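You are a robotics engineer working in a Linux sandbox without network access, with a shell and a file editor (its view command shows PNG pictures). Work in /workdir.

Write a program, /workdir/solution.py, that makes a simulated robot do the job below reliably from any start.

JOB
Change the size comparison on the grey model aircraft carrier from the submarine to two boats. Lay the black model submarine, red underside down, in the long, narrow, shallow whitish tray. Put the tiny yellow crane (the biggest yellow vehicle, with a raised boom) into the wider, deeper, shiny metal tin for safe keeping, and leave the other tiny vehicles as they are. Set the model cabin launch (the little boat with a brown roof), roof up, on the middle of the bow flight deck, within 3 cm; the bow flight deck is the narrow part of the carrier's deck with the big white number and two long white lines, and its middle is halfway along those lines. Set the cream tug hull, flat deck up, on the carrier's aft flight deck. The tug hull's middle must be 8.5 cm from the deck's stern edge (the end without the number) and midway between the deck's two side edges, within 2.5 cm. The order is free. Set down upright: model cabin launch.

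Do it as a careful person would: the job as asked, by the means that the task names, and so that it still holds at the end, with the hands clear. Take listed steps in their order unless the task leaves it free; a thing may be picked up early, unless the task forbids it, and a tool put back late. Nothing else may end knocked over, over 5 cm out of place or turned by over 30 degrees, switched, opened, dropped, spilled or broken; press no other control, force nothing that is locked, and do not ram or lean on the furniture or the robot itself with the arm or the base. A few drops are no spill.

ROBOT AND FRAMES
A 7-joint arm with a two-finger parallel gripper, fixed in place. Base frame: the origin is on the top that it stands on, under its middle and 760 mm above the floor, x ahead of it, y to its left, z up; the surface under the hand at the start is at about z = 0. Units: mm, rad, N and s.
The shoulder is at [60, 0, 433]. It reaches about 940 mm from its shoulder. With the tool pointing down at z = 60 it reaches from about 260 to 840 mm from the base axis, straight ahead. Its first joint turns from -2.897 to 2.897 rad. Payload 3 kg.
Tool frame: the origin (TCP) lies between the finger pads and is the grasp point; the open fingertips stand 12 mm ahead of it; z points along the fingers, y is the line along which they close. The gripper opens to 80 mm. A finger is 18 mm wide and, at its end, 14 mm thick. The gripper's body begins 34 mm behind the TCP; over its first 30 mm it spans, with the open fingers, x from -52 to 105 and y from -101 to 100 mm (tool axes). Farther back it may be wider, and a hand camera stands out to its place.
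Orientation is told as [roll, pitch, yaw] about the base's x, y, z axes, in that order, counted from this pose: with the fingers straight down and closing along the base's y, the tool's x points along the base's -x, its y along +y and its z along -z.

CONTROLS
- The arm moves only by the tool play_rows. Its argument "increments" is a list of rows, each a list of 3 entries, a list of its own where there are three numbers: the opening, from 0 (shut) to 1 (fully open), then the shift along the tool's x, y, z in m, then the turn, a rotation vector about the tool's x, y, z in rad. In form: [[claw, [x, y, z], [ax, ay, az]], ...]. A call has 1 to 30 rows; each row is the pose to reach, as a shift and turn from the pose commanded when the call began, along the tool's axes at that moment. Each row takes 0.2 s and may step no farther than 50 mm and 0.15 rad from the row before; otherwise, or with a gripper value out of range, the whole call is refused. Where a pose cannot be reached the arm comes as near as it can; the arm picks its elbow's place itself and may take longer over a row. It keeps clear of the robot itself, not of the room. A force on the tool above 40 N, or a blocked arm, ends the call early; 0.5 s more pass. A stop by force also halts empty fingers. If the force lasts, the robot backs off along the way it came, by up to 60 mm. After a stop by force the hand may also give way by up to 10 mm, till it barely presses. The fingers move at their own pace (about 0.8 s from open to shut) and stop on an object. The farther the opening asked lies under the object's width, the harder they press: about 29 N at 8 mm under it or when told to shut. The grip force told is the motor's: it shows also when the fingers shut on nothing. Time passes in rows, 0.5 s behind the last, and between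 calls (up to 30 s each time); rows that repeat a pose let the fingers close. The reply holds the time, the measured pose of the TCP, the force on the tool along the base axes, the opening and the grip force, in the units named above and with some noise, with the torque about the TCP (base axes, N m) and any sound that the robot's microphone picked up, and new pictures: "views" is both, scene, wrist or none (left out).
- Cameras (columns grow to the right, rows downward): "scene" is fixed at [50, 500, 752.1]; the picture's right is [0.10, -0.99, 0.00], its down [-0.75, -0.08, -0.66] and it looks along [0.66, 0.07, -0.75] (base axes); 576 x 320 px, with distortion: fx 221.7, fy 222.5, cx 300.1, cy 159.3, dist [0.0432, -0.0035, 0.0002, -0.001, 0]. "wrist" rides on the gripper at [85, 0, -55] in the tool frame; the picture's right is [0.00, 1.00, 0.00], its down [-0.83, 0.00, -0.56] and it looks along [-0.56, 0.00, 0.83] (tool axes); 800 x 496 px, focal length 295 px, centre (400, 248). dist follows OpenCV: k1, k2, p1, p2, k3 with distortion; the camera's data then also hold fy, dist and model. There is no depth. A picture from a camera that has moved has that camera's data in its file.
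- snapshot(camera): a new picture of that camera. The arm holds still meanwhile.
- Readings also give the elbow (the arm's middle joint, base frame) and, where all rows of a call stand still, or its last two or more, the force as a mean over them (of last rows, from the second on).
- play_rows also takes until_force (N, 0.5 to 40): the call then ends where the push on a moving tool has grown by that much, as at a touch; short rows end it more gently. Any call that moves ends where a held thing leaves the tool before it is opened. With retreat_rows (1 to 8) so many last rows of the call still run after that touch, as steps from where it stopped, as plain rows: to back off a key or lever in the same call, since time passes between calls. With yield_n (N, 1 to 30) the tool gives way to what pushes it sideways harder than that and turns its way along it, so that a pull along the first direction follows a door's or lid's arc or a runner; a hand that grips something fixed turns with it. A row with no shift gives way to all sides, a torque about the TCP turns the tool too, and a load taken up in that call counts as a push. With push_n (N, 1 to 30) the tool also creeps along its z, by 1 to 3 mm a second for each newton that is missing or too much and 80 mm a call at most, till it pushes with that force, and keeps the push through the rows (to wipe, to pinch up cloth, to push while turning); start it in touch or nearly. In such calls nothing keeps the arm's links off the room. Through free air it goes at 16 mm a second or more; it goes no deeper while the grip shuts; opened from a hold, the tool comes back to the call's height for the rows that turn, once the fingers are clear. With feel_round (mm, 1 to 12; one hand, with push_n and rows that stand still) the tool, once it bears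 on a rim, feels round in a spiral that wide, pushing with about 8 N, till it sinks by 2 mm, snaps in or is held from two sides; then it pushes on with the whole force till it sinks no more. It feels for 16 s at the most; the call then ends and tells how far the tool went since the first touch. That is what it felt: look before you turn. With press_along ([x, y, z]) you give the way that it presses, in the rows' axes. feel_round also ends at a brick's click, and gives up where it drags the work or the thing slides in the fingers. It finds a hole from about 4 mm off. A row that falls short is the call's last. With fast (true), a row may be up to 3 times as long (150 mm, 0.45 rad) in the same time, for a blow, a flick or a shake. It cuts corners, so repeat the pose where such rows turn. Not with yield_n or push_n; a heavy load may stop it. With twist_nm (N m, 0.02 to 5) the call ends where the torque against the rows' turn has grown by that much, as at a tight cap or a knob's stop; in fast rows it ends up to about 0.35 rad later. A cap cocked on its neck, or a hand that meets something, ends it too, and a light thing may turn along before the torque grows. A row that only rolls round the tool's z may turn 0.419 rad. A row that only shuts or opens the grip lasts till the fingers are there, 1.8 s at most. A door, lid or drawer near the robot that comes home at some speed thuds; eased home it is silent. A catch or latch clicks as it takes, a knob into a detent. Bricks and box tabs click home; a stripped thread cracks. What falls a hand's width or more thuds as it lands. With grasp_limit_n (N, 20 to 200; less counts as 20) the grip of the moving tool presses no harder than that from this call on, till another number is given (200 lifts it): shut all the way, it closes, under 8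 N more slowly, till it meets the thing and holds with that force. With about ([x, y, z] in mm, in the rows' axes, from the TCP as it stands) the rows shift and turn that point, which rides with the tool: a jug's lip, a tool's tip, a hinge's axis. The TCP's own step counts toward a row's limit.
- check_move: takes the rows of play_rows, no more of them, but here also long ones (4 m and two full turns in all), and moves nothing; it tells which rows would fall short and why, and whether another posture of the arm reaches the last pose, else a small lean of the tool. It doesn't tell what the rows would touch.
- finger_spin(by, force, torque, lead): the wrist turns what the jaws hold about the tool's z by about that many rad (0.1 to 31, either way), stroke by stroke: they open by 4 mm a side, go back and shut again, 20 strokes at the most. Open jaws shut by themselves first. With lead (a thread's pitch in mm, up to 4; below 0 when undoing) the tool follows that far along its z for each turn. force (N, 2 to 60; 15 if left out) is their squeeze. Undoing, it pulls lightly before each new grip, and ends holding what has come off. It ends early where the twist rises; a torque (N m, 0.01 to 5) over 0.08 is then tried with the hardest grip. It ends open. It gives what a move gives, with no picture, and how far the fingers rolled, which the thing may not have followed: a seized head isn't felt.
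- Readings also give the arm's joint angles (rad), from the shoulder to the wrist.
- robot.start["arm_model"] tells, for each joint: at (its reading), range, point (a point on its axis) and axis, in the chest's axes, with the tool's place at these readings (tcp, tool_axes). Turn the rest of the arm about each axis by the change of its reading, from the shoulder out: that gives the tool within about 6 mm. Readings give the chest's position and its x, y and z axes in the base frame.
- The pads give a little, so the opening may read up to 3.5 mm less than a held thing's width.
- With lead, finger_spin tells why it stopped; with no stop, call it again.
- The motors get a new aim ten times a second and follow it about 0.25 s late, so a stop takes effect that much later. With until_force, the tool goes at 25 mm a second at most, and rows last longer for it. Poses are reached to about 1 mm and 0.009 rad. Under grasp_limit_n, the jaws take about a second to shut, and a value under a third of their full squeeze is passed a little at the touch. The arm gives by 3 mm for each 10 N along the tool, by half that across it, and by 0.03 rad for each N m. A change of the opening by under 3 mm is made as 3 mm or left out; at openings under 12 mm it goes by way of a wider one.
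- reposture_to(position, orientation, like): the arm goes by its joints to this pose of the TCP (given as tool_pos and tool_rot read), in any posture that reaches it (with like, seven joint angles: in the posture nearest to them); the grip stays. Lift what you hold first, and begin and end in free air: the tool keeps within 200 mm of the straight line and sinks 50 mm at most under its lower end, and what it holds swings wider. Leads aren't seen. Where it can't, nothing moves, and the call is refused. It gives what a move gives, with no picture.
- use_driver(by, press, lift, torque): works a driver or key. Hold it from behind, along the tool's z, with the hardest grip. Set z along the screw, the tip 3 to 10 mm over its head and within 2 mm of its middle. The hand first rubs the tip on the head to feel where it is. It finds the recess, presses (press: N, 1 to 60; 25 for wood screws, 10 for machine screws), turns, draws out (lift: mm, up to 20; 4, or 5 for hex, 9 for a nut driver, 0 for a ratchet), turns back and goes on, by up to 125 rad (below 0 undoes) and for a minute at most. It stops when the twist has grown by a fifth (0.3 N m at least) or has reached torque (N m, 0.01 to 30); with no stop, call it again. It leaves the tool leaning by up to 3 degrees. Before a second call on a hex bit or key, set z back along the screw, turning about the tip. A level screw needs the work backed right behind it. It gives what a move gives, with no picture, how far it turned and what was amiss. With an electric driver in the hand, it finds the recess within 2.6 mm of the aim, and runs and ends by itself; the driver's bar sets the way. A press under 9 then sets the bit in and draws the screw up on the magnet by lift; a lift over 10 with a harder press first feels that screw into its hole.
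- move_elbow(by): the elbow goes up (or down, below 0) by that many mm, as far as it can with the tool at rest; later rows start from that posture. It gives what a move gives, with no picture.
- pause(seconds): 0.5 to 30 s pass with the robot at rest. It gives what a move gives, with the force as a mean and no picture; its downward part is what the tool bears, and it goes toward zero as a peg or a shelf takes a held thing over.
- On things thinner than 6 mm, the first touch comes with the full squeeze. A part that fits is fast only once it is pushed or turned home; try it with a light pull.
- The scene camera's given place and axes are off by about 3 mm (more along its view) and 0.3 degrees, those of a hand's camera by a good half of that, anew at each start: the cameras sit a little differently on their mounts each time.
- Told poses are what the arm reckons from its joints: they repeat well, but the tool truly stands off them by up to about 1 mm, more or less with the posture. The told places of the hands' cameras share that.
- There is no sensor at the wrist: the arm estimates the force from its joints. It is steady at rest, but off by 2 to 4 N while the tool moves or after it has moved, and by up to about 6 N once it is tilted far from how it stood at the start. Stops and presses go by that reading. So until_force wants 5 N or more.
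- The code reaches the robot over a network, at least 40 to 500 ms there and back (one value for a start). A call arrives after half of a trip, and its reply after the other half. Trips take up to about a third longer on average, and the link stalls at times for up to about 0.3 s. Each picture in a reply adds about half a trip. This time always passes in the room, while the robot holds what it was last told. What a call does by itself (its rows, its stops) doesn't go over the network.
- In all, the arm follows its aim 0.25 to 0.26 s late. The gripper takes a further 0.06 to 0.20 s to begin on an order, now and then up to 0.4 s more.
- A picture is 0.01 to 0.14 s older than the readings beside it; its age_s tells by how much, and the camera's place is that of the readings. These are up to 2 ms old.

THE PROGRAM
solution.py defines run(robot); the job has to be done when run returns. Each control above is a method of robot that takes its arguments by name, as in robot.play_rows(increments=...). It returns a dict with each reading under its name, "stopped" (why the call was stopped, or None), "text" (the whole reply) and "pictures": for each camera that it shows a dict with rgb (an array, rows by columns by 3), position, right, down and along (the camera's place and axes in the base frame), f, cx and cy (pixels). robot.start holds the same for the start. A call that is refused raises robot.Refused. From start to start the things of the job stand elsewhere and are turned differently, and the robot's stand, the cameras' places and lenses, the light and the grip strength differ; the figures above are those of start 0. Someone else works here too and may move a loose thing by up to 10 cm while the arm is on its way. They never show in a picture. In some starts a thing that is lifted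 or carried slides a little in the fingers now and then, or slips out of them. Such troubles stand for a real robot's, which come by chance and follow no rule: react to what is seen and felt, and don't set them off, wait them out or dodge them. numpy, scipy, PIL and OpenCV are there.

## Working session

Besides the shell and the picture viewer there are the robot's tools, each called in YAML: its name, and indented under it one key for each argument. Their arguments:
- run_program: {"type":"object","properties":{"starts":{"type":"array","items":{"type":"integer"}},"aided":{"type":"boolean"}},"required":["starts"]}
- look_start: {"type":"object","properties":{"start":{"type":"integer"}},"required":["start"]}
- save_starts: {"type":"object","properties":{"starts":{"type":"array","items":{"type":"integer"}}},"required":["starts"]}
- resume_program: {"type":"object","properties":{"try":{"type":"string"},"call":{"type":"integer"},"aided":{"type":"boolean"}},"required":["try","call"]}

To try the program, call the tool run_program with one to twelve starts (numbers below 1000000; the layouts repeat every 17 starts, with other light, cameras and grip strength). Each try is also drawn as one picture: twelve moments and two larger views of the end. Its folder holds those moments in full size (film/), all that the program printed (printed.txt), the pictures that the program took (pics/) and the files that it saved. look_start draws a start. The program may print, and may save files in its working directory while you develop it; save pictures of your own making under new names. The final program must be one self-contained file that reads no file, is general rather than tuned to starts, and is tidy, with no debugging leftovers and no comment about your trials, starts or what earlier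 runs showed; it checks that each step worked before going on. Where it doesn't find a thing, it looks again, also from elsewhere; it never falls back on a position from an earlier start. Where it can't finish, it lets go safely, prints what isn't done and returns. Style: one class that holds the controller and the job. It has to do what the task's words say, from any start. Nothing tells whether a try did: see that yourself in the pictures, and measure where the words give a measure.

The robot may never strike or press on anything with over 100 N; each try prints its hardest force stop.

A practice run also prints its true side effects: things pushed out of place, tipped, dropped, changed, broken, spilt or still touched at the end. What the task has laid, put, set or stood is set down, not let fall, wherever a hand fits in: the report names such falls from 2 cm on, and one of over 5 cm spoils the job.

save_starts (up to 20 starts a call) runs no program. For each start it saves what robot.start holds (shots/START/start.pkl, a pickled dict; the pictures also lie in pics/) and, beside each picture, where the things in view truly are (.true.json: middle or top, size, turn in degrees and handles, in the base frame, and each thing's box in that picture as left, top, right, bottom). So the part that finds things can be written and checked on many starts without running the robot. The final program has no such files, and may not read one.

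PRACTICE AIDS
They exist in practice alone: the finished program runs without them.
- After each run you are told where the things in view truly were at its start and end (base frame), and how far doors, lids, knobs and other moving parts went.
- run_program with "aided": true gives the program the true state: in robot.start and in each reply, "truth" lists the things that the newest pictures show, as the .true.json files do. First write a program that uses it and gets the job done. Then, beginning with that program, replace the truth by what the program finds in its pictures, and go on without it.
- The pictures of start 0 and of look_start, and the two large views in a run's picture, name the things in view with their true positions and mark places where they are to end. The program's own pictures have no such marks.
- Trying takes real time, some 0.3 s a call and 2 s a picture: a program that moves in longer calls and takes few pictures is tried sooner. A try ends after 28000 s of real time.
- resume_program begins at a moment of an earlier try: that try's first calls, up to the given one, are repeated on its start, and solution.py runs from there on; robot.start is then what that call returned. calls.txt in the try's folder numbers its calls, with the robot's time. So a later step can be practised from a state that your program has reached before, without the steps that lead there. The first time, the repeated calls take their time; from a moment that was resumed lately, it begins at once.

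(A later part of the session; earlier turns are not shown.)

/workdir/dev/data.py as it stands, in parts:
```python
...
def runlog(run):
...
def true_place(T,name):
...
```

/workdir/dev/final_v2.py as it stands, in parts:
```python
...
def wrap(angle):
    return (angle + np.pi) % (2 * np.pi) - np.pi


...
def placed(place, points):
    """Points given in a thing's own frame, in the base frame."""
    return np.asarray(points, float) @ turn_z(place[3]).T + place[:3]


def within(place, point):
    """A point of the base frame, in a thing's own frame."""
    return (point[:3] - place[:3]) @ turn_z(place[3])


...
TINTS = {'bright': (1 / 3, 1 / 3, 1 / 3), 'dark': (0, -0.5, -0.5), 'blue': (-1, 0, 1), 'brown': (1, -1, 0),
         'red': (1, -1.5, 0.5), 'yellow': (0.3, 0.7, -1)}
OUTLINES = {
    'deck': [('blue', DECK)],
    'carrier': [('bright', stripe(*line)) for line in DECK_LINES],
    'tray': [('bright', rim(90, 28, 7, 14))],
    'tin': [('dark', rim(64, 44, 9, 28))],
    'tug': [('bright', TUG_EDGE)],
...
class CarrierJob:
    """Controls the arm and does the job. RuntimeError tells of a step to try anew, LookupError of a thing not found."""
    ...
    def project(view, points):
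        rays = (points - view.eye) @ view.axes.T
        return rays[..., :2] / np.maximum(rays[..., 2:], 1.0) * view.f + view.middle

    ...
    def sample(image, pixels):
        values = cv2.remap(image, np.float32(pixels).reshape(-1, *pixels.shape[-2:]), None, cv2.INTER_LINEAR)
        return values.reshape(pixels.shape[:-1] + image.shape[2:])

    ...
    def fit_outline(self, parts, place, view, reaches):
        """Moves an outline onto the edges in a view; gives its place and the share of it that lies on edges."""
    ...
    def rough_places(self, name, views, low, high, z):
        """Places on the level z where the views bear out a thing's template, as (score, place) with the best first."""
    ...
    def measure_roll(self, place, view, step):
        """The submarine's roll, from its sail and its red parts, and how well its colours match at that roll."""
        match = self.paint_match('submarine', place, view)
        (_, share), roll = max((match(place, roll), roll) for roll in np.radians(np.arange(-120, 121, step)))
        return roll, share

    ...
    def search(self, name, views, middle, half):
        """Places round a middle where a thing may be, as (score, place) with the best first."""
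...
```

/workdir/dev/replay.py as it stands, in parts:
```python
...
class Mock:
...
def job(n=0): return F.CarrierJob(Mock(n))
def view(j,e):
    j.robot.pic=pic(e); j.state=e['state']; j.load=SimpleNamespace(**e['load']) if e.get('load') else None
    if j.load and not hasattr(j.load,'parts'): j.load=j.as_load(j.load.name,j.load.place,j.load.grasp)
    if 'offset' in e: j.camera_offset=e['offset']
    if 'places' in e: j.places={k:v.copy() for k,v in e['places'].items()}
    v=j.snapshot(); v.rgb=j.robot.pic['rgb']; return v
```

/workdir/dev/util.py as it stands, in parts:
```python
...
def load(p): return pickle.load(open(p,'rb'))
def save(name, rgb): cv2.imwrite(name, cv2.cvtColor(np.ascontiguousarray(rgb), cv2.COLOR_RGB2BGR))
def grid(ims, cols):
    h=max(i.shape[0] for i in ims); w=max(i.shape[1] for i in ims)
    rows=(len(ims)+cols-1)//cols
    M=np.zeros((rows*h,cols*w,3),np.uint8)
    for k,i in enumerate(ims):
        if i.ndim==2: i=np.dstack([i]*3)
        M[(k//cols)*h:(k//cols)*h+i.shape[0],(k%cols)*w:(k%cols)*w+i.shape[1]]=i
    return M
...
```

```bash
cd /workdir/dev; sed -n 800,1182p final.py
```

```text
    def note(self, name, place):
        """Keeps a thing's place, with what else the last view tells about handling it."""
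        if name in TARGETS and name in self.places and norm(place[:3] - self.places[name][:3]) > 15:
            self.blocked_grips.clear()
            self.missed.discard(name)
        self.places[name] = place
        if name == 'submarine':
            self.submarine_roll = self.measure_roll(place, self.view, 4)[0]
        if name == 'crane' and place[2] == DECK_Z:
            carrier = self.places['carrier']
            self.vehicles = [np.r_[spot[:3], carrier[3]]
                             for spot in self.yellow_spots(self.view, place[:2] - 200, place[:2] + 200, DECK_Z)
                             if self.support(spot) == DECK_Z and norm(spot[:2] - place[:2]) > 9
                             and norm(DECK_PATCHES - within(carrier, spot)[:2], axis=1).min() > 9]

    def track(self, name):
        """Measures a thing's place anew in the last view; tells whether it is still about where it was."""
        before = self.places[name]
        place, score = self.best_fit(name, before, self.view, NUDGES[name])
        turn = wrap(2 * (place[3] - before[3])) / 2
        there = score >= SIGHTS[name].seen and norm(place[:2] - before[:2]) < 10 and abs(turn) < 0.25
        if there and name != 'carrier':  # a part of the carrier tells its place less well than the whole
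            self.places[name] = np.r_[place[:3], before[3] + turn]
        return there

    def survey(self):
        """Measures the camera's mount and finds all things roughly."""
        self.look_round((-15, 15, 45, 75), np.pi / 2)
        self.camera_offset = self.camera_offset_in(self.overview)
        for view in self.overview:
            view.eye += view.axes.T @ CAMERA_AXES @ self.camera_offset
        for name in ('carrier', 'tray', 'tin', 'tug', 'launch'):
            for place in self.search_overview(name)[:1]:
                self.places[name] = place
        self.locate('carrier')
        for name in ('submarine', 'crane'):
            for place in self.search_deck(name)[:1]:
                self.note(name, place)

    # ------------------------------------------------------------------------------------------ plans

    def grasp_pose(self, place, grip, flip, pitch):
        pose = self.pose(placed(place, [grip.along, 0, 0]), 0, pitch, place[3] + grip.turn + flip)
        return pose + UP * (grip.tip + FINGERTIP * np.cos(pitch) + 9 * abs(np.sin(pitch)) - (1 if pitch else 0))

    def carried(self, pose, place, goal):
        """The tool's pose once a thing that it took at one place stands at another."""
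        return self.pose(placed(goal, within(place, pose)), pose[3], pose[4], pose[5] + goal[3] - place[3])

    @staticmethod
    def as_load(name, place, grasp):
        """A thing in the fingers, with points of its parts in the tool's frame."""
        parts = [(placed(place, skin([solid[:4] + (0, solid[4])], 6)) - grasp[:3]) @ attitude(grasp) for solid in SOLIDS[name]]
        return SimpleNamespace(name=name, place=place, grasp=grasp, parts=parts)

    def bare_spots(self, name):
        """Plain places on the bench, between the known things, where a thing can be put down for a new grip."""
        known = np.vstack([placed(place, box(*SOLIDS[thing][0][:4], 0, 0)) for thing, place in self.places.items()])
        bench, relief = cv2.convexHull(np.float32(known[:, :2])), self.relief(10, [name])
        x0, x1, y0, y1, _ = SOLIDS[name][0]
        area, spots = skin([(x0 - 12, x1 + 12, y0 - 28, y1 + 28, 0, 0)], 3), []
        for azimuth, radius, turn in product(np.radians(range(-60, 100, 3)), range(330, 631, 30), range(4)):
            spot = np.r_[self.centre + radius * np.array([np.cos(azimuth), np.sin(azimuth)]), 0, turn * np.pi / 4]
            points = placed(spot, area)
            if cv2.pointPolygonTest(bench, spot[:2].tolist(), False) < 0 or self.heights(relief, points).any():
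                continue
            for view in self.overview:
                pixels = self.project(view, points)
                if self.sample(view.free, pixels).all():
                    colours = self.sample(view.log, pixels)
                    unevenness = np.percentile(np.abs(colours - np.median(colours, 0)), 99.5)
                    spots.append((spot, 100 * unevenness + 0.02 * norm(spot[:2] - self.places[name][:2])))
        return sorted(spots, key=lambda spot: spot[1])[:4]

    def goals(self, name, target):
        """Free places where a thing may end at its target, each with a cost."""
        if target == 'bench':
            return [(spot + [0, 0, 0, flip], cost) for spot, cost in self.bare_spots(name) for flip in (0, np.pi)]
        base = self.places[target]
        if target != 'carrier':
            turns = (0, np.pi) if target == 'tray' else np.arange(8) * np.pi / 4
            return [(np.r_[base[:2], FLOOR_Z, base[3] + turn], 2 * abs(np.sin(turn))) for turn in turns]
        turns = np.radians([0, -20, 20, -40, 40, -60, 60] if name == 'launch' else [0])
        goals = [(np.r_[placed(base, DECK_GOALS[name] - [back, 0, 0]), base[3] + flip + turn], 1.2 * back + 9 * abs(turn))
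                 for flip in (0, np.pi) for turn in turns for back in ((0, 6) if name == 'launch' else (0,))]
        relief, bottom = self.relief(1, [name]), skin([SOLIDS[name][0][:4] + (0, 0)], 4)
        return [(goal, cost) for goal, cost in goals if self.heights(relief, placed(goal, bottom)).max() <= DECK_Z]

    def reliefs(self, without):
        """Height maps for the hand's body, for the fingers, and for the fingers with room to spare."""
        return np.maximum(self.relief(4, without), self.relief(0)), self.relief(1, without), self.relief(4, without)

    def crowding(self, reliefs, pose, opening):
        """A cost that grows as the hand comes near other things; infinite where it would touch them."""
        for_hand, for_fingers, roomy = reliefs
        fingers = self.fingers(opening)
        room = self.clearance(for_hand, pose, HAND)
        if room < 4 or self.clearance(for_fingers, pose, fingers) < -1.5:
            return np.inf
        lowest = pose[2] + (HAND @ attitude(pose)[2]).min()
        return max(15 - room, 0) + 0.7 * max(CLUTTER_Z - lowest, 0) + 10 * (self.clearance(roomy, pose, fingers) < -1.5)

    def plan(self, name, target, dearest):
        """The easiest way to take a thing and set it down at a target, as (grip, flip, pitch, goal), or None."""
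        place, goals = self.places[name], self.goals(name, target)
        at_start = self.reliefs([name])
        at_end = at_start[:1] + self.reliefs([name, target])[1:] if target == 'tray' else at_start  # a tight fit
        takes = sorted((grip.cost + 20 * abs(pitch), grip, flip, pitch) for grip in GRIPS[name]
                       for flip in (0, np.pi) for pitch in PITCHES if (name, grip) not in self.blocked_grips)
        options = []
        for cost, grip, flip, pitch in takes:
            bound = options[7][0] if len(options) > 7 else dearest
            if cost > bound:
                break
            grasp = self.grasp_pose(place, grip, flip, pitch)
            cost += self.crowding(at_start, grasp, grip.opening)
            if cost < bound:
                cost += self.strain(grasp) + 0.3 * self.strain(grasp + 80 * UP)
            ends = []
            for goal, extra in goals if cost < bound else []:
                end = self.carried(grasp, place, goal)
                total = cost + extra + self.crowding(at_end, end, WIDTHS[name][1] + 5) + abs(end[5] - grasp[5])
                if total < bound:
                    ends.append((total + self.strain(end), grasp, end, (grip, flip, pitch, goal)))
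            options += [end for end in sorted(ends, key=lambda end: end[0])[:2] if end[0] < bound]
            options.sort(key=lambda option: option[0])
        for _, grasp, end, choice in options[:8]:
            there = self.paced(self.route(self.here(), grasp + 80 * UP, None), 60)
            across = self.paced(self.route(grasp, end, self.as_load(name, place, grasp)), 60)
            if self.in_reach(there[::4] + [grasp + 80 * UP, grasp] + across[::3] + [end]):
                return choice
        return None

    # ------------------------------------------------------------------------------------------ handling

    def check_room(self, name, pose):
        if self.clearance(self.relief(1, [name]), pose, HAND) < 0:
            raise RuntimeError('the hand has no room as things stand now')

    def pick(self, name, grip, flip, pitch):
        """Comes down on a thing in stages, measuring it anew at each, and takes it."""
        self.opening = grip.opening
        self.travel(self.grasp_pose(self.places[name], grip, flip, pitch) + 80 * UP)
        for height, step in ((32, 5), (0, 4), (None, None)):
            self.snapshot()
            if not self.track(name) and name not in self.missed:
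                self.missed.add(name)  # if a look from above finds it unmoved, that look is trusted
                raise RuntimeError('it does not show where it was')
            grasp = self.grasp_pose(self.places[name], grip, flip, pitch)
            self.check_room(name, grasp)
            if step and self.lower(grasp + height * UP, step) > 1.5:
                self.blocked_grips.add((name, grip))
                raise RuntimeError('something is in the way of the hand')
        self.set_opening(0.0, grasp_limit_n=24)
        if not WIDTHS[name][0] < self.state['gripper_width'] < WIDTHS[name][1]:
            self.blocked_grips.add((name, grip))
            self.set_opening(grip.opening)
            raise RuntimeError('the fingers did not get hold of it')
        grasp, place = self.here(), self.places[name]
        if name != 'crane':  # the fingers have drawn it to their middle and into line
            across = attitude(grasp)[:, 1]
            place = np.r_[place[:3] + across * ((grasp[:3] - place[:3]) @ across), grasp[5] - flip - grip.turn]
        self.load = self.as_load(name, place, grasp)
        if not self.shift(grasp + 35 * UP, 10):
            raise RuntimeError('it does not lift freely')

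    def bring_over(self, target, goal):
        """Carries the load over its goal and makes sure of the target there; gives the goal as then measured."""
        for _ in range(3):
            self.travel(self.carried(self.load.grasp, self.load.place, goal) + 50 * UP)
            if target == 'bench':
                return goal
            before = self.places[target]
            self.snapshot()
            seen = self.track(target)
            if not seen:
                self.locate(target)
            now = self.places[target]
            if target != 'carrier':  # tray and tin look the same from both ends
                now[3] = before[3] + wrap(2 * (now[3] - before[3])) / 2
            goal = np.r_[placed(now, within(before, goal)), goal[3] + now[3] - before[3]]
            if seen or norm(now[:2] - before[:2]) < 3:
                self.travel(self.carried(self.load.grasp, self.load.place, goal) + 50 * UP)
                return goal
        raise RuntimeError(f'the {target} does not stay in one place')

    def set_down(self, goal):
        """Lowers the load until it stands, which is earlier if it has slid down in the fingers, and lets go."""
        end = self.carried(self.load.grasp, self.load.place, goal) + 0.3 * UP
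        self.check_room(self.load.name, end)
        self.shift(end + 22 * UP, 8)
        left = self.lower(end, 1.6)
        for side in (1.5, -1.5, 0) if self.load.name == 'submarine' else ():  # a finger may have met the tray's rim
            if 2 < left < 7.5:
                aside = end + np.r_[side * attitude(end)[:, 1], 0, 0, 0]
                self.play([self.here() + 3 * UP] * 2 + [aside + (left + 3) * UP] * 2)
                left = self.lower(aside + (0 if side else left + 0.7) * UP, 1.6)
        if left > 15:
            raise RuntimeError('something is in the way under it')
        self.places[self.load.name] = goal
        self.release()

    def release(self):
        name, self.load = self.load.name, None
        self.blocked_grips.clear()
        width = self.state['gripper_width']
        if name == 'submarine':  # the tray leaves the fingers no room to open until they are above its rim
            self.set_opening(width + 3.1)
            self.shift(self.here() + 8 * UP, 4)
        self.set_opening(width + 12)
        self.rise(60)

    def transfer(self, name):
        """Moves a thing to its target or, where no one grip serves both ends, to a bare spot on the bench."""
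        if not self.goals(name, TARGETS[name]):
            raise LookupError('its place is not free')
        ways = [(TARGETS[name], 55), ('bench', 110), (TARGETS[name], 250), ('bench', 250)]
        if name == 'submarine' and abs(self.submarine_roll) > ON_ITS_SIDE:
            ways = ways[1::2]
        elif name == self.staged:
            ways = ways[2:]
        for target, dearest in ways:
            choice = self.plan(name, target, dearest)
            if choice:
                self.pick(name, *choice[:3])
                self.staged = None
                self.set_down(self.bring_over(target, choice[3]))
                self.staged = name if target == 'bench' else None
                return
        self.blocked_grips.clear()
        if name == 'submarine' and self.covers('tray', self.places[name]):
            self.tuck_in()
        else:
            self.make_room(name)

    def push(self, name, point, way):
        """Pushes a thing at a point along a way, with the side of the shut fingertips."""
        heading, reliefs, options = np.arctan2(way[1], way[0]), self.reliefs([name]), []
        ahead = turn_z(heading)[:, 0]
        for quarter, pitch in [(0, 0), (2, 0), *product((1, 3), (0, -0.25, 0.25))]:
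            touch = point - ahead * (9, 14)[quarter % 2] + [0, 0, FINGERTIP + 6 * abs(pitch)]
            ends = [self.pose(end, 0, pitch, heading + quarter * np.pi / 2) for end in (touch - 5 * ahead, touch + way)]
            options.append((40 * abs(pitch) + sum(self.crowding(reliefs, end, 0) + self.strain(end) for end in ends), *ends))
        cost, start, end = min(options, key=lambda option: option[0])
        if cost == np.inf:
            raise RuntimeError(f'the hand has no room to push the {name}')
        self.opening = 0.0
        self.travel(start + 50 * UP)
        if self.lower(start, 4) > 2:
            raise RuntimeError('something is in the way of the hand')
        self.play(self.paced([start, start + np.r_[5 * ahead, 0, 0, 0], end], 2.5), until_force=12)
        self.shift(self.here() - np.r_[4 * ahead, 0, 0, 0], 4)
        self.rise(60)

    def make_room(self, name):
        """Pushes the tray or the tin from inside, once and a little, away from a thing that lies close beside it."""
        near = []
        for holder in {'tray', 'tin'} & set(self.places) - self.pushed:
            half, off = np.array(SOLIDS[holder][0][1:4:2]), within(self.places[holder], self.places[name])[:2]
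            side = np.argmax(np.abs(off) - half)
            if -WALL < abs(off[side]) - half[side] < 45 and self.places[name][2] < DECK_Z:
                near.append((abs(off[side]) - half[side], holder, -np.sign(off[side]) * np.eye(3)[side], half[side]))
        if not near:
            raise LookupError('the hand finds no room to take it and set it down')
        _, holder, away, half = min(near, key=lambda option: option[0])
        wall = placed(self.places[holder], away * (half - WALL) + [0, 0, FLOOR_Z + 3])
        self.push(holder, wall, FINGER_ROOM * turn_z(self.places[holder][3]) @ away)
        self.pushed.add(holder)
        self.locate(holder)

    def tuck_in(self):
        """Pushes that end of the submarine into the tray which sticks out the most."""
        tray = self.places['tray']
        ends = np.array([within(tray, end) for end in placed(self.places['submarine'], [[70, 0, 0], [-70, 0, 0]])])
        ways = (np.clip(ends, [-72, -8, 0], [72, 8, 0]) - ends) * [1, 1, 0]
        end, way = max(zip(ends, ways), key=lambda pair: norm(pair[1]))
        extra = 6 * way / max(norm(way), 1e-6)
        self.push('submarine', placed(tray, np.r_[(end - extra)[:2], 15.5]), turn_z(tray[3]) @ (way + extra / 3))

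    def roll_upright(self):
        """Takes a step toward bringing the submarine onto its keel."""
        place, roll = self.places['submarine'], abs(self.submarine_roll)
        ahead, sail = np.sign(self.submarine_roll) * turn_z(place[3])[:, 1], placed(place, [36, 0, 2 * HULL_RADIUS + 2])
        room = np.inf
        if self.covers('tray', place):
            ends = placed(place, [[50, 0, 0], [-30, 0, 0]]) - self.places['tray'][:3]
            across = turn_z(self.places['tray'][3])[:, 1]
            room = max(SOLIDS['tray'][0][3] - WALL - HULL_RADIUS - np.max(ends @ across * (across @ ahead)), 0)
        way = min(HULL_RADIUS * roll, room)
        if way > 0.7 * HULL_RADIUS * roll:
            self.stroke(placed(place, [-10, 0, 2 * HULL_RADIUS]), (2.3 * way + 2) * ahead)
        elif roll < ON_ITS_SIDE:  # against the wall it turns on the spot, with the sail as a lever
            lean, rise = 25 * np.sin(roll), 30 * (1 - np.cos(roll))
            self.push('submarine', sail - (lean + 2) * ahead, (lean + way) * ahead + [0, 0, rise])
        else:  # the hull must come away from the wall before it can roll
            self.push('submarine', placed(place, [10, 0, 11.5]) + HULL_RADIUS * ahead, (room - 15) * ahead)

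    def stroke(self, point, way):
        """Rolls the hull along under the shut fingertips, which rest on a point of its top."""
        heading, tool = np.arctan2(way[1], way[0]), point - way / 4 + [0, 0, FINGERTIP]
        start = min((self.pose(tool, 0, 0, heading + side * np.pi / 2) for side in (1, -1)), key=self.strain)
        self.opening = 0.0
        self.travel(start + 50 * UP)
        self.shift(start + 8 * UP, 5, until_force=7)
        if self.shift(start - 4 * UP, 1, until_force=5) or self.here()[2] > start[2] + 6:
            raise RuntimeError('the fingertips did not meet the hull')
        touch = self.here() - 0.8 * UP
        end = touch + np.r_[way, 0, 0, 0]
        self.play([touch, touch] + self.paced([touch, end], 2) + [end, end])
        self.shift(self.here() + 6 * UP, 2)
        self.rise(50)

    def let_go(self):
        """Puts a load back where it came from, or else down where it is, and takes the hand up and away."""
        if self.load:
            try:
                self.set_down(self.bring_over('bench', self.load.place))
            except (RuntimeError, self.robot.Refused):
                if self.load:
                    now, name = self.here(), self.load.name
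                    self.places[name] = np.r_[now[:2], np.nan_to_num(self.support(now)), self.places[name][3]]
                    self.shift(now - UP * (now[2] - FINGERTIP), 4, until_force=6)
                if self.load:
                    self.release()
        if self.clearance(self.relief(5), self.here(), self.fingers(self.opening)) < 40:
            self.rise(60)

    # ------------------------------------------------------------------------------------------ the job

    def at_goal(self, name):
        target = TARGETS[name]
        if target not in self.places:
            return False
        off = within(self.places[target], self.places[name])
        if target == 'carrier':
            return norm(off - DECK_GOALS[name]) < 17
        if target == 'tin':
            return self.covers('tin', self.places[name])
        skew = abs(np.sin(self.places[name][3] - self.places[target][3]))
        return abs(off[0]) < 15 and abs(off[1]) + 60 * skew < 19

    def settle(self, name):
        """Works on one thing until a fresh look shows it as it is to end; tells whether it came to that."""
        target = TARGETS[name]
        for attempts_left in reversed(range(9)):
            try:
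                self.locate(name)
                if not (self.at_goal(name) and self.track(target)):
                    self.locate(target)
                if self.places[name][2] < DECK_Z:
                    self.places[name][2] = self.perch(name)
                there = self.at_goal(name)
                roll = abs(self.submarine_roll) if name == 'submarine' else 0
                askew = roll > ASKEW if there else roll > ON_ITS_SIDE and name == self.staged
                if there and not askew:
                    return True
                if attempts_left:
                    self.roll_upright() if askew else self.transfer(name)
            except (RuntimeError, LookupError, self.robot.Refused) as trouble:
                print(f'{name}: {trouble}')
                self.let_go()
                if isinstance(trouble, LookupError):
                    break
        return False

    def run(self):
        undone = list(TARGETS)
        try:
            self.survey()
            for name in TARGETS:
                self.settle(name)
            undone = [name for name in TARGETS if not self.settle(name)]
        except (RuntimeError, LookupError, self.robot.Refused) as trouble:
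            print(f'Cannot go on: {trouble}')
            self.let_go()
        for name in undone:
            print(f'Not done: the {name} is not in its place at the {TARGETS[name]}.')
        if not undone:
            print('Done: submarine in the tray, crane in the tin, launch on the bow deck, tug hull on the aft deck.')


def run(robot):
    CarrierJob(robot).run()
```

```bash
cd /workdir/dev; cat r13.py; cat r18.py; cat replay.py; cat summ.py; cat z.py; cat show.py
```

```text
# offline eval of search for crane / submarine: r13.py name [part]
from replay import *
import time, os
from multiprocessing import Pool
name=sys.argv[1]
def one(run):
    L=runlog(run); j=job(); off=j.camera_offset_in([view(j,dict(e,offset=np.zeros(3))) for e in L[:4]]); out=[]; cnt={}
    for i,e in enumerate(L):
        st,_,nm=e['tag'].partition(':')
        if st!='locate' or 'file' not in e or e['load'] or 'carrier' not in e['places']: continue
        try: t=true_place(e['truth'],name); tilt=e['truth'][NAMES[name]].get('tilt',0)
        except KeyError: continue
        if run[:3]=='013' and run[-2:] in('50','43') and i>30: continue
        key=(nm,*np.round(t[:2]/10),tilt//10); cnt[key]=cnt.get(key,0)+1
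        if nm not in (name,'carrier') or cnt[key]>(4 if tilt>15 and nm==name else 1): continue
        v=view(j,dict(e,offset=off)); px=j.project(v,t[:3])
        vis=j.sample(v.free,j.project(v,F.placed(t,np.linspace((-1,0,0),(1,0,0),9)*(70 if name=='submarine' else 9)))).mean()
        if nm=='carrier': mid,half=j.places['carrier'],280
        else: mid,half=np.r_[v.eye+v.axes[2]*(t[2]-v.eye[2])/v.axes[2,2],0],130
        r=j.search(name,[v],mid,half); d=[np.linalg.norm(p[:2]-t[:2]) for a,p in r]
        hit=[(a,p) for (a,p),x in zip(r,d) if x<(14 if name=='submarine' else 9)]
        pos=hit[0][0] if hit else -1; neg=max([a for (a,p),x in zip(r,d) if x>(60 if name=='submarine' else 12)],default=-1); near=max([a for (a,p),x in zip(r,d) if 14<x<=60],default=-1)
        should=vis>0.85 and np.abs(t[:2]-mid[:2]).max()<half and (nm==name or t[2]>50)
        flip=hit and name=='submarine' and abs(F.wrap(hit[0][1][3]-t[3]))>0.3
        roll=np.degrees(j.measure_roll(hit[0][1],v,4)[0]) if hit and name=='submarine' else 0
        out.append((run[1:3]+'_'+run[9:]+':%d'%(i+1),nm,should,pos,neg,near,tilt,bool(flip),roll,F.within(t,hit[0][1])[:2] if hit else np.zeros(2)))
    return out
if __name__=='__main__':
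    cv2.setNumThreads(1)
    runs=[r for r in RUNS if r[:3]>=sys.argv[2] and r[:3] not in('009','015')]
    with Pool(2) as p: R=sum(p.map(one,runs,1),[])
    pickle.dump(R,open('/tmp/r13.pkl','wb'))
    for nm in (name,'carrier'):
        for tl in (0,1):
            S=[r for r in R if r[1]==nm and r[2] and (r[6]>15)==tl]
            if S: print(nm,'tilted' if tl else 'upright',len(S),'median %.2f'%np.median([r[3] for r in S]),'err',np.mean([np.abs(r[9]) for r in S],0),'low',['%s %.2f t%d'%(r[0],r[3],r[6]) for r in sorted(S,key=lambda r:r[3])[:5]])
        print('   neg',['%s %.2f'%(r[0],r[4]) for r in sorted([r for r in R if r[1]==nm],key=lambda r:-r[4])[:5]])
    print('beaten',[(r[0],'%.2f %.2f'%(r[3],max(r[4:6]))) for r in R if r[2] and max(r[4:6])>r[3]],'flipped',[r[0] for r in R if r[7] and r[2]])
    if name=='submarine': print('roll',sorted({(r[6],int(abs(r[8]))) for r in R if r[2] and r[1]==name and r[3]>0 and (r[6]>15 or abs(r[8])>9)}))
from replay import *
from multiprocessing import Pool
import itertools
R=pickle.load(open('/tmp/r17.pkl','rb'))
def one(g):
    L=runlog(g[0]['run']); j=job(); out=[]
    for r in g:
        v=view(j,dict(L[r['k']],offset=r['off']))
        for true,p,edge in r['c']:
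            if not true and edge<0.25: continue
            roll,share=j.measure_roll(p,v,20); roll3=j.measure_roll(p,v,3.5)[0] if true and r['tag']=='locate' else 0
            ax=F.placed(p,np.linspace((-30,0,8.8),(25,0,8.8),20)); hull=np.median(j.sample(v.log,j.project(v,ax)),0)
            sides=[np.median(j.sample(v.log,j.project(v,F.placed(p,np.linspace((-40,s,0),(50,s,0),20)))),0) for s in (-20,20)]
            out.append(dict(id=r['run'][1:3]+'_'+r['run'][9:]+':%d'%(r['k']+1),true=true,tilt=r['tilt'],tag=r['tag'],edge=edge,share=share,roll=np.degrees(roll3),score=edge*np.clip(share/0.7,0,1),hull=hull,sides=sides,usual=np.median(v.log[::4,::4].reshape(-1,3),0),z=p[2]))
    return out
if __name__=='__main__':
    cv2.setNumThreads(1)
    with Pool(2) as p: O=sum(p.map(one,[list(g) for _,g in itertools.groupby(R,lambda r:r['run'])],1),[])
    pickle.dump(O,open('/tmp/r18.pkl','wb'))
    f=lambda o:'%s %.2f(e%.2f s%.2f t%d)'%(o['id'],o['score'],o['edge'],o['share'],o['tilt'])
    for tag in('locate','pick'):
        for lo,hi in((0,15),(15,70),(70,200)):
            S=sorted([o for o in O if o['true'] and o['tag']==tag and lo<=o['tilt']<hi],key=lambda o:o['score'])
            if S: print(tag,lo,len(S),'median %.2f'%np.median([o['score'] for o in S]),*map(f,S[:4]))
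    print('neg',*map(f,sorted([o for o in O if not o['true']],key=lambda o:-o['score'])[:8]))
    print('roll',sorted({(o['tilt'],int(abs(o['roll']))) for o in O if o['true'] and o['tag']=='locate' and (o['tilt']>15 or abs(o['roll'])>9)}))
import pickle, numpy as np, importlib, sys
from types import SimpleNamespace
from data import *
import final as F
np.set_printoptions(suppress=True, linewidth=200, precision=2)
class Mock:
    Refused=KeyError
    def __init__(s, n=0): s.start = pickle.load(open(f'/workdir/shots/{n%17}/start.pkl','rb'))
    def check_move(s, increments): return {'text':'every row is in reach'}
    def snapshot(s, camera): return {'pictures':{'wrist':s.pic}}
def job(n=0): return F.CarrierJob(Mock(n))
def view(j,e):
    j.robot.pic=pic(e); j.state=e['state']; j.load=SimpleNamespace(**e['load']) if e.get('load') else None
    if j.load and not hasattr(j.load,'parts'): j.load=j.as_load(j.load.name,j.load.place,j.load.grasp)
    if 'offset' in e: j.camera_offset=e['offset']
    if 'places' in e: j.places={k:v.copy() for k,v in e['places'].items()}
    v=j.snapshot(); v.rgb=j.robot.pic['rgb']; return v
import sys,glob,re,os
from collections import defaultdict
S=defaultdict(list)
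for d in sorted(sum([glob.glob('/workdir/runs/%s_*'%a) for a in sys.argv[1:]],[])):
    if not os.path.exists(d+'/say.txt'): continue
    L=open(d+'/say.txt').read().splitlines(); print('==',d[14:],L[-1][:6])
    for l in L:
        m=re.match(r'\s*\S+ search#\d+ (\w+) (\d+) (\S+) \[.*?\] (?:err \[\s*(\S+)\s+(\S+)\s+(\S+)\s*\] (\S+)° tilt \S+)?\s*rival (\[.*?\])',l)
        t=re.match(r'\s*\S+ track#\d+ (\w+) (\w+) (\S+) d (\S+)',l)
        if m:
            bad=m[4] and (abs(float(m[4]))>8 or abs(float(m[5]))>4); riv=[float(x) for x in eval(m[8])]
            k=(m[1],'survey' if m[2]!='1' else 'close')
            if bad: print('  BAD',l[:170])
            else: S[k].append((float(m[3]),riv[0] if riv else 0))
        elif t:
            if t[2]=='False': print('  ',l[:150])
            else: S[t[1],'track'].append((float(t[3]),0))
        elif re.search('STOP|LET_GO|ROLL_UP|UNWIND|REPOS|SOUND|check|TRUTH|none|bench|None cpu',l): print('  ',l[:170].replace('stopped in row','row').replace('the force on the tool changed by as much as was ask','touch'))
        elif re.search(r' roll -?\d\d',l): print('  ',l)
for k in sorted(S): print(k,'min',sorted(a for a,b in S[k])[:3],'rival',sorted(b for a,b in S[k])[-2:] if k[1]!='track' else '')
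# z.py name RUN:k ... zoom on the true place
from show import *
name=sys.argv[1]; ims=[]
for a in sys.argv[2:]:
    r,k=a.split(':'); L=runlog(r); j=job(); e=L[int(k)-1]; v=view(j,e); t=true_place(e['truth'],name)
    ims.append(crop(j,v,name,t,size=320,dots=False))
save('/tmp/a.png',grid(ims,5))
from replay import *; from util import *
def overlay(j,v,name,p,im,col=(0,255,0)):
    if name=='crane': pts=np.vstack([q for _,q in F.PAINT['crane']])
    else: pts=j.outline(F.OUTLINES[name],p,v,4)[0]
    return j.project(v,F.placed(p,pts))
def crop(j,v,name,p,r=None,size=400,dots=True):
    uv=overlay(j,v,name,p,None); c=(uv.min(0)+uv.max(0))/2; r=r or (uv.max(0)-uv.min(0)).max()/2+15; s=size/2/r
    im=cv2.warpAffine(v.rgb//np.where(v.free>0,1,2).astype(np.uint8)[...,None],np.array([[s,0,s*(r-c[0])],[0,s,s*(r-c[1])]]),(size,size),flags=cv2.INTER_CUBIC)
    if dots:
        for q in (uv-c+r)*s: cv2.circle(im,tuple(np.round(q).astype(int).tolist()),1,(0,255,0),-1)
    return im
if __name__=='__main__':
    L=runlog(sys.argv[1]); j=job(); ims=[]
    for a in sys.argv[2:]:
        k,*name=a.split(':'); e=L[int(k)-1]; v=view(j,e)
        ims.append(crop(j,v,name[0],j.refine(name[0],j.places[name[0]],v)[0]) if name else v.rgb)
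    save('/tmp/a.png',grid(ims,4 if name else 2))
```

```bash
cd /workdir/dev; export OMP_NUM_THREADS=1; python - <<'E'
import pickle
R=pickle.load(open('/tmp/r13.pkl','rb'))
S=sorted([r for r in R if r[1]=='carrier' and r[2]],key=lambda r:r[3])
print([(r[0],round(r[3],2)) for r in S])
E
cat data.py; python z.py submarine 017_start70:5 017_start78:5
```

```text
[('17_70:5', np.float64(0.0)), ('17_78:5', np.float64(0.22)), ('19_82:5', np.float64(0.32)), ('18_82:5', np.float64(0.32)), ('18_87:5', np.float64(0.34)), ('17_74:5', np.float64(0.34)), ('17_69:5', np.float64(0.36)), ('17_75:5', np.float64(0.39)), ('18_86:5', np.float64(0.39)), ('18_85:5', np.float64(0.4)), ('19_86:5', np.float64(0.43)), ('17_79:5', np.float64(0.44)), ('19_89:5', np.float64(0.44)), ('17_77:5', np.float64(0.45)), ('18_84:5', np.float64(0.45)), ('17_68:5', np.float64(0.45)), ('19_88:5', np.float64(0.45)), ('17_76:5', np.float64(0.46)), ('17_72:5', np.float64(0.47)), ('19_80:5', np.float64(0.48)), ('18_81:5', np.float64(0.49)), ('18_80:5', np.float64(0.49)), ('18_83:5', np.float64(0.5)), ('19_90:5', np.float64(0.5)), ('19_83:5', np.float64(0.51)), ('19_81:5', np.float64(0.51)), ('17_71:5', np.float64(0.53)), ('17_73:5', np.float64(0.56))]
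import pickle, glob, json, cv2, numpy as np, os
def runlog(run):
    d='/workdir/runs/'+run
    log=pickle.load(open(d+'/log.pkl','rb'))
    files=sorted(glob.glob(d+'/pics/*_wrist.json'))
    meta=[json.load(open(f)) for f in files]
    k=0
    for e in log:
        pos=np.array(e['pic']['position'])
        for j in range(k,len(files)):
            if np.abs(np.array(meta[j]['position'])-pos).max()<0.11 and not files[j].endswith('000_wrist.json'):
                e['file']=files[j][:-5]+'.png'; k=j+1; break
        e['run']=run
    return log
def pic(e):
    p={k:(np.array(v,float) if isinstance(v,(list,tuple)) else v) for k,v in e['pic'].items()}
    p['rgb']=cv2.cvtColor(cv2.imread(e['file']),cv2.COLOR_BGR2RGB); return p
RUNS=sorted(os.path.basename(os.path.dirname(f)) for f in glob.glob('/workdir/runs/00[5-9]_*/log.pkl')+glob.glob('/workdir/runs/0[1-9]*/log.pkl'))
NAMES = {'submarine': 'model submarine', 'crane': 'tiny crash crane', 'launch': 'model cabin launch', 'tug': 'tug hull', 'tray': 'weighing tray', 'tin': 'offcut tin'}
def tz(a):
    c,s=np.cos(a),np.sin(a); return np.array([[c,-s,0],[s,c,0],[0,0,1.]])
def true_place(T,name):
    if name == 'carrier':
        t = T['aft flight deck/top']; yaw = np.radians(t['yaw'] + 180)
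        return np.r_[np.array(t['top'])+tz(yaw)@[189, 2, 0], yaw]
    if name == 'tray':
        t = T['weighing tray/top']; return np.r_[t['top'][:2], 0, np.radians(t['yaw'])]
    t = T[NAMES[name]]
    yaw = np.radians(t['yaw'] + {'submarine': 180, 'tug': 180, 'crane': 180 + 27}.get(name, 0))
    return np.r_[t['centre'][:2], t['foot_top_z'][0], yaw]
```

```bash
cd /workdir/dev; export OMP_NUM_THREADS=1; cat > r22.py <<'E'
from show import *
import final_v2 as F2
ims=[]
for run in sys.argv[1:]:
    L=runlog(run); j=job(); e=L[4]; v=view(j,e); t=true_place(e['truth'],'submarine')
    r=j.search('submarine',[v],j.places['carrier'],280)
    print(run,[(round(a,2),F.within(t,p).round(0),round(np.degrees(F.wrap(p[3]-t[3])))) for a,p in r])
    p,edge=j.fit_outline(F.OUTLINES['submarine'],t,v,(6,4,3,2,2)); print('  from truth: edge %.2f'%edge,'share',j.measure_roll(p,v,20), F.within(t,p))
    ax=F.placed(p,np.linspace((-30,0,8.8),(25,0,8.8),20)); print('  hull',np.median(j.sample(v.log,j.project(v,ax))@F.TINTS['dark']),'usual',np.median(v.log[::8,::8]@F.TINTS['dark']))
    lo,hi=t[:2]-300,t[:2]+300
    print('  rough',[(round(float(a),2),F.within(t,p).round(0)) for a,p in j.rough_places('submarine',[v],lo,hi,82.)[:6]])
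    j2=F2.CarrierJob(Mock()); j2.places=j.places; r=j2.search('submarine',[v],j.places['carrier'],280); print('  v2',[(round(a,2),F.within(t,p).round(0)) for a,p in r])
    ims.append(v.rgb)
save('/tmp/a.png',grid(ims,2))
E
python r22.py 017_start70 017_start78 019_start82 017_start74
```

```text
017_start70 [(np.float64(0.0), array([-106.,   -2.,  -82.]), -3), (np.float64(0.0), array([139., 165., -82.]), -46), (np.float64(0.0), array([144., 178., -82.]), -30), (np.float64(0.0), array([-4., -8.,  0.]), -2), (np.float64(0.0), array([30., -9.,  0.]), 178), (np.float64(0.0), array([-29.,  -7.,   0.]), -2)]
  from truth: edge 0.74 share (np.float64(0.0), np.float64(-0.05033586179662049)) [-3.75 -1.13  0.  ]
  hull -5.1309579610824585 usual -4.8262470960617065
  rough [(0.77, array([-2., -8.,  0.])), (0.61, array([34., -8.,  0.])), (0.57, array([-30.,  -8.,   0.])), (0.51, array([ 68., -10.,   0.])), (0.5, array([-48.,  -3.,   0.])), (0.45, array([ 222., -130.,    0.]))]
  v2 [(np.float64(0.47), array([-4., -1.,  0.])), (np.float64(0.45), array([-2., -1.,  0.])), (np.float64(0.13), array([155., 171., -82.])), (np.float64(0.13), array([145., 158., -82.])), (np.float64(0.07), array([-29.,  -1.,   0.])), (np.float64(0.06), array([-106.,    8.,  -82.]))]
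017_start78 [(np.float64(0.22), array([-0., -1.,  0.]), 0), (np.float64(0.09), array([ 2., -1.,  0.]), 0), (np.float64(0.0), array([-104.,   -1.,  -82.]), -2), (np.float64(0.0), array([-128.,  -56.,  -82.]), 88), (np.float64(0.0), array([238.,  77., -82.]), -1), (np.float64(0.0), array([-26.,  -6.,   0.]), -2)]
  from truth: edge 0.76 share (np.float64(0.0), np.float64(0.19115721698582172)) [-0.36 -0.64  0.  ]
  hull -4.976910710334778 usual -4.754540681838989
  rough [(0.79, array([-0., -8.,  0.])), (0.62, array([16., -9.,  0.])), (0.52, array([-28.,  -9.,   0.])), (0.46, array([ 102., -121.,    0.])), (0.45, array([  84., -121.,    0.])), (0.45, array([ 116., -122.,    0.]))]
  v2 [(np.float64(0.63), array([-0., -1.,  0.])), (np.float64(0.61), array([-0., -1.,  0.])), (np.float64(0.04), array([-118.,  -63.,  -82.])), (np.float64(0.0), array([-104.,   -1.,  -82.])), (np.float64(0.0), array([228.,  78., -82.])), (np.float64(0.0), array([50., -9.,  0.]))]
019_start82 [(np.float64(0.32), array([-0., -1.,  0.]), 0), (np.float64(0.32), array([-0., -1.,  0.]), 0), (np.float64(0.0), array([-100.,   -2.,  -82.]), -1), (np.float64(0.0), array([341., 142., -82.]), -22), (np.float64(0.0), array([537.,  19., -82.]), 82), (np.float64(0.0), array([-25.,  -7.,   0.]), -2)]
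  from truth: edge 0.77 share (np.float64(0.0), np.float64(0.2905074992429574)) [-0.27 -1.12  0.  ]
  hull -4.938870549201965 usual -4.716945052146912
  rough [(0.78, array([-0., -8.,  0.])), (0.61, array([16., -9.,  0.])), (0.61, array([ 30., -10.,   0.])), (0.56, array([-24.,  -9.,   0.])), (0.47, array([ 206., -127.,    0.])), (0.46, array([ 218., -126.,    0.]))]
  v2 [(np.float64(0.77), array([-0., -1.,  0.])), (np.float64(0.77), array([-0., -1.,  0.])), (np.float64(0.21), array([289., 113., -82.])), (np.float64(0.2), array([351., 140., -82.])), (np.float64(0.0), array([-100.,   -2.,  -82.])), (np.float64(0.0), array([32., -9.,  0.]))]
017_start74 [(np.float64(0.34), array([ 0., -1.,  0.]), 0), (np.float64(0.34), array([ 0., -1.,  0.]), 0), (np.float64(0.0), array([-101.,   -1.,  -82.]), -1), (np.float64(0.0), array([403., 203., -82.]), 0), (np.float64(0.0), array([-137.,  -26.,  -82.]), 113), (np.float64(0.0), array([31., -2.,  0.]), -5)]
  from truth: edge 0.77 share (np.float64(0.0), np.float64(0.3051585957145196)) [ 0.15 -0.81  0.  ]
  hull -4.858997702598572 usual -4.681206107139587
  rough [(0.76, array([ 2., -8.,  0.])), (0.61, array([18., -7.,  0.])), (0.6, array([30., -6.,  0.])), (0.57, array([-22.,  -9.,   0.])), (0.5, array([-104.,   11.,    0.])), (0.48, array([-104.,    3.,    0.]))]
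  v2 [(np.float64(0.77), array([ 0., -1.,  0.])), (np.float64(0.74), array([ 0., -1.,  0.])), (np.float64(0.16), array([-25.,  -0.,   0.])), (np.float64(0.07), array([-102.,    6.,  -82.])), (np.float64(0.01), array([382., 203., -82.])), (np.float64(0.0), array([351., 211., -82.]))]
```

View /tmp/a.png

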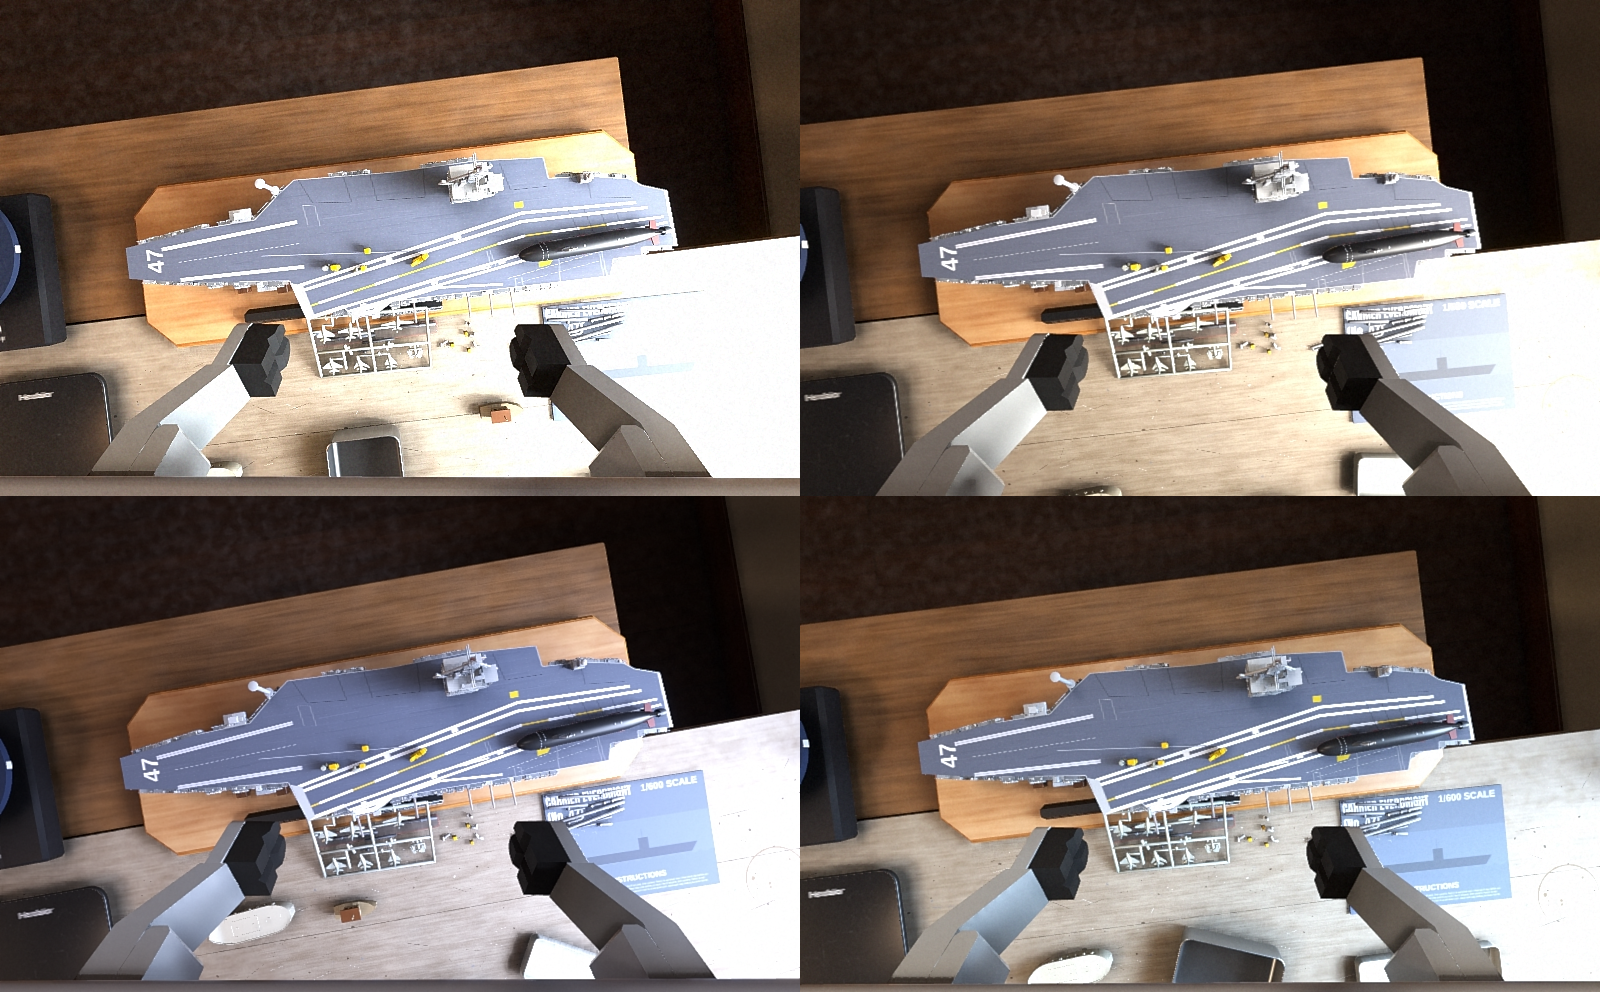

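```bash
cd /workdir/dev; grep -n "def paint_match" -A42 final_v2.py; cat r17.py; cat r20.py
```

```text
589:    def paint_match(self, name, place, view):
590-        """A function of place and roll: the area in mm2 where the thing's colours match the view, net, and its share."""
591-        half = 75 if name == 'submarine' else 20
592-        corners = self.project(view, placed(place, box(-half, half, -26, 26, 0, 34)))
593-        low = np.floor(corners.min(0))
594-        size = np.int32(2 * np.clip(corners.max(0) - low, 4, 500)).tolist()
595-        log, free = (cv2.warpAffine(image, np.c_[2 * np.eye(2), -2 * low], size) for image in (view.log, view.free))
596-        if not free.any():
597-            return lambda *_: (0.0, 0.0)
598-        if name == 'crane':
599-            yellow = log @ np.float32(TINTS['yellow'])
600-            usual, most = np.percentile(yellow[free > 0], (50, 99))
601-            enough = np.clip(0.33 * (most - usual), 0.22, 0.45)  # glare makes all yellow paler
602-            fits, least = {'yellow': np.tanh(2.2 * (yellow - usual - enough) / enough)}, [80]
603-        else:
604-            axis = placed(place, np.linspace((-30, 0, HULL_RADIUS), (25, 0, HULL_RADIUS), 20))
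605-            hull = np.median(self.sample(view.log, self.project(view, axis)), 0)
606-            red = log @ np.float32(TINTS['red'])
607-            red = np.tanh((red - np.median(red[free > 0]) - 0.15) / 0.07)
608-            dark = np.tanh(((log - hull) @ np.float32(TINTS['dark']) + 0.45) / 0.15)
609-            fits, least = {'red': red, 'dark': np.minimum(dark, -red), 'bright': np.minimum(-dark, 0.5)}, [20, 300]
610-        layers = np.stack([0 * free, *fits.values()]) * free
611-        pixel_area = (norm(view.eye - place[:3]) / view.f / 2) ** 2
612-        pivot = np.array([0, 0, HULL_RADIUS])
613-
614-        def match(at, roll=0.0):
615-            turn = Rotation.from_euler('x', roll).as_matrix()
616-            parts = [(tint, placed(at, (points - pivot) @ turn.T + pivot)) for tint, points in PAINT[name]]
617-            label = np.zeros(free.shape, np.uint8)
618-            for tint, points in sorted(parts, key=lambda part: -norm(part[1].mean(0) - view.eye)):
619-                hull_pixels = cv2.convexHull(np.int32(np.round((self.project(view, points) - low) * 32)))
620-                cv2.fillConvexPoly(label, hull_pixels, 1 + list(fits).index(tint), shift=4)
621-            ys, xs = np.nonzero(label)
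622-            net, seen = (np.bincount(label[ys, xs], values, 3)[1:] * pixel_area
623-                         for values in (layers[label[ys, xs], ys, xs], free[ys, xs]))
624-            return net.sum(), np.mean(net[:len(least)] / np.maximum(seen[:len(least)], least))
625-        return match
626-
627-    def fit_crane(self, place, view):
628-        """Shifts and turns the crane's model until it covers the most yellow."""
629-        match = self.paint_match('crane', place, view)
630-        best = match(place)
631-        for size in (1, 0.5, 0.25):
# cache of submarine candidates (true and false) for colour-model tests
from replay import *
from multiprocessing import Pool
name='submarine'
def one(run):
    L=runlog(run); j=job(); off=j.camera_offset_in([view(j,dict(e,offset=np.zeros(3))) for e in L[:4]]); out=[]; cnt={}
    for i,e in enumerate(L):
        st,_,nm=e['tag'].partition(':')
        if st not in('locate','pick') or 'file' not in e or e['load'] or 'carrier' not in e['places']: continue
        try: t=true_place(e['truth'],name); tilt=e['truth'][NAMES[name]].get('tilt',0)
        except KeyError: continue
        if not nm.startswith(name): continue
        v=view(j,dict(e,offset=off))
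        vis=j.sample(v.free,j.project(v,F.placed(t,np.linspace((-70,0,0),(70,0,0),9)))).mean()
        mid=np.r_[v.eye+v.axes[2]*(t[2]-v.eye[2])/v.axes[2,2],0]; near=vis>(0.85 if st=='locate' else 0.4) and np.linalg.norm(mid[:2]-t[:2])<110
        key=(nm,*np.round(t[:2]/10),tilt//10); cnt[key]=cnt.get(key,0)+1
        if near and cnt[key]>(3 if tilt>15 else 1): continue
        if near and tilt<15 and int(run[-1])%2: continue
        c=[]
        if near:
            t[2]=np.nan_to_num(j.support(t)); 
            if run=='018_start81': t[2]=4
            fits=[j.fit_outline(F.OUTLINES[name],np.r_[F.placed(t,[0,s,0]),t[3]],v,(6,4,3,2,2)) for s in (-8,-4,0,4,8)]
            c.append((True,*max(fits,key=lambda f:f[1])))
        if st=='locate':
            for a,p in j.search(name,[v],mid,130):
                if np.linalg.norm(p[:2]-t[:2])>40: c.append((False,*j.fit_outline(F.OUTLINES[name],p,v,(2,))))
        out.append(dict(run=run,k=i,off=off,tilt=tilt,tag=st,c=c))
    return out
if __name__=='__main__':
    cv2.setNumThreads(1)
    runs=[r for r in RUNS if r[:3]>='008' and r[:3] not in('009','015')]
    with Pool(2) as p: R=sum(p.map(one,runs,1),[])
    pickle.dump(R,open('/tmp/r17.pkl','wb')); print(len(R))
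from replay import *
from multiprocessing import Pool
name='submarine'
orig=F.CarrierJob.template
def mk(w,y,half=5):
    def template(s,name):
        body, planes = F.skin([(-40, 70, -half, half, 9, 9)], 4), F.box(-61, -58, -7, 7, 9, 9); fl=F.skin([(-35,60,y,y,9,9),(-35,60,-y,-y,9,9)],4)
        return np.vstack([body,planes,fl]), np.repeat([0.6/len(body),0.4j/len(planes),-w/len(fl)],[len(body),len(planes),len(fl)]),0
    return template
V={'now':orig,'.2/12':mk(.2,12),'.35/12':mk(.35,12),'.35/13':mk(.35,13,6),'.5/12':mk(.5,12,6)}
def one(run):
    L=runlog(run); j=job(); off=j.camera_offset_in([view(j,dict(e,offset=np.zeros(3))) for e in L[:4]]); out=[]; cnt={}
    for i,e in enumerate(L):
        if e['tag'] not in('locate:submarine',) and i!=4 or 'file' not in e or e['load']: continue
        try: t=true_place(e['truth'],name); tilt=e['truth'][NAMES[name]].get('tilt',0)
        except KeyError: continue
        v=view(j,dict(e,offset=off)); vis=j.sample(v.free,j.project(v,F.placed(t,np.linspace((-70,0,0),(70,0,0),9)))).mean()
        mid=np.r_[v.eye+v.axes[2]*(t[2]-v.eye[2])/v.axes[2,2],0]
        if vis<0.85 or (np.linalg.norm(mid[:2]-t[:2])>110 and i!=4): continue
        key=(*np.round(t[:2]/10),tilt//10,i==4); cnt[key]=cnt.get(key,0)+1
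        if cnt[key]>(5 if tilt>15 else 1): continue
        t[2]=np.nan_to_num(j.support(t)) if i!=4 else 82
        p,sc=max([j.fit_outline(F.OUTLINES[name],np.r_[F.placed(t,[0,s,0]),t[3]],v,(6,4,3,2,2)) for s in (-8,-4,0,4,8)],key=lambda f:f[1])
        if sc<0.45: continue
        r={}
        for k,f in V.items():
            F.CarrierJob.template=f; P=j.rough_places(name,[v],t[:2]-200,t[:2]+200,82. if t[2]>50 else 0.)
            E=[(np.abs(F.within(p,F.placed(q,[60,0,0]))[1]).max(),np.abs(F.within(p,F.placed(q,[-60,0,0]))[1]),abs(F.within(p,q)[0]),abs(F.wrap(p[3]-q[3]))>1,a) for a,q in P[:3]]
            E=[(max(e[:2]),n,*e[2:]) for n,e in enumerate(E) if e[2]<25 and max(e[:2])<30]
            r[k]=min(E) if E else (99,9,0,0,0)
        out.append((run[1:3]+'_'+run[9:]+':%d'%(i+1),tilt,r))
    return out
if __name__=='__main__':
    cv2.setNumThreads(1)
    with Pool(2) as p: R=sum(p.map(one,[r for r in RUNS if r[:3]>='011' and r[:3]!='015'],1),[])
    for k in V:
        A=np.array([r[2][k] for r in R],float); print(k,len(A),'err>4',(A[:,0]>4).sum(),'>7',(A[:,0]>7).sum(),'missed',[(r[0],r[1]) for r in R if r[2][k][0]==99],'rank>0',(A[:,1]>0).sum(),'along>10',(A[:,2]>10).sum(),'flip',A[:,3].sum(),'min score',np.sort(A[A[:,0]<99,4])[:3])
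```

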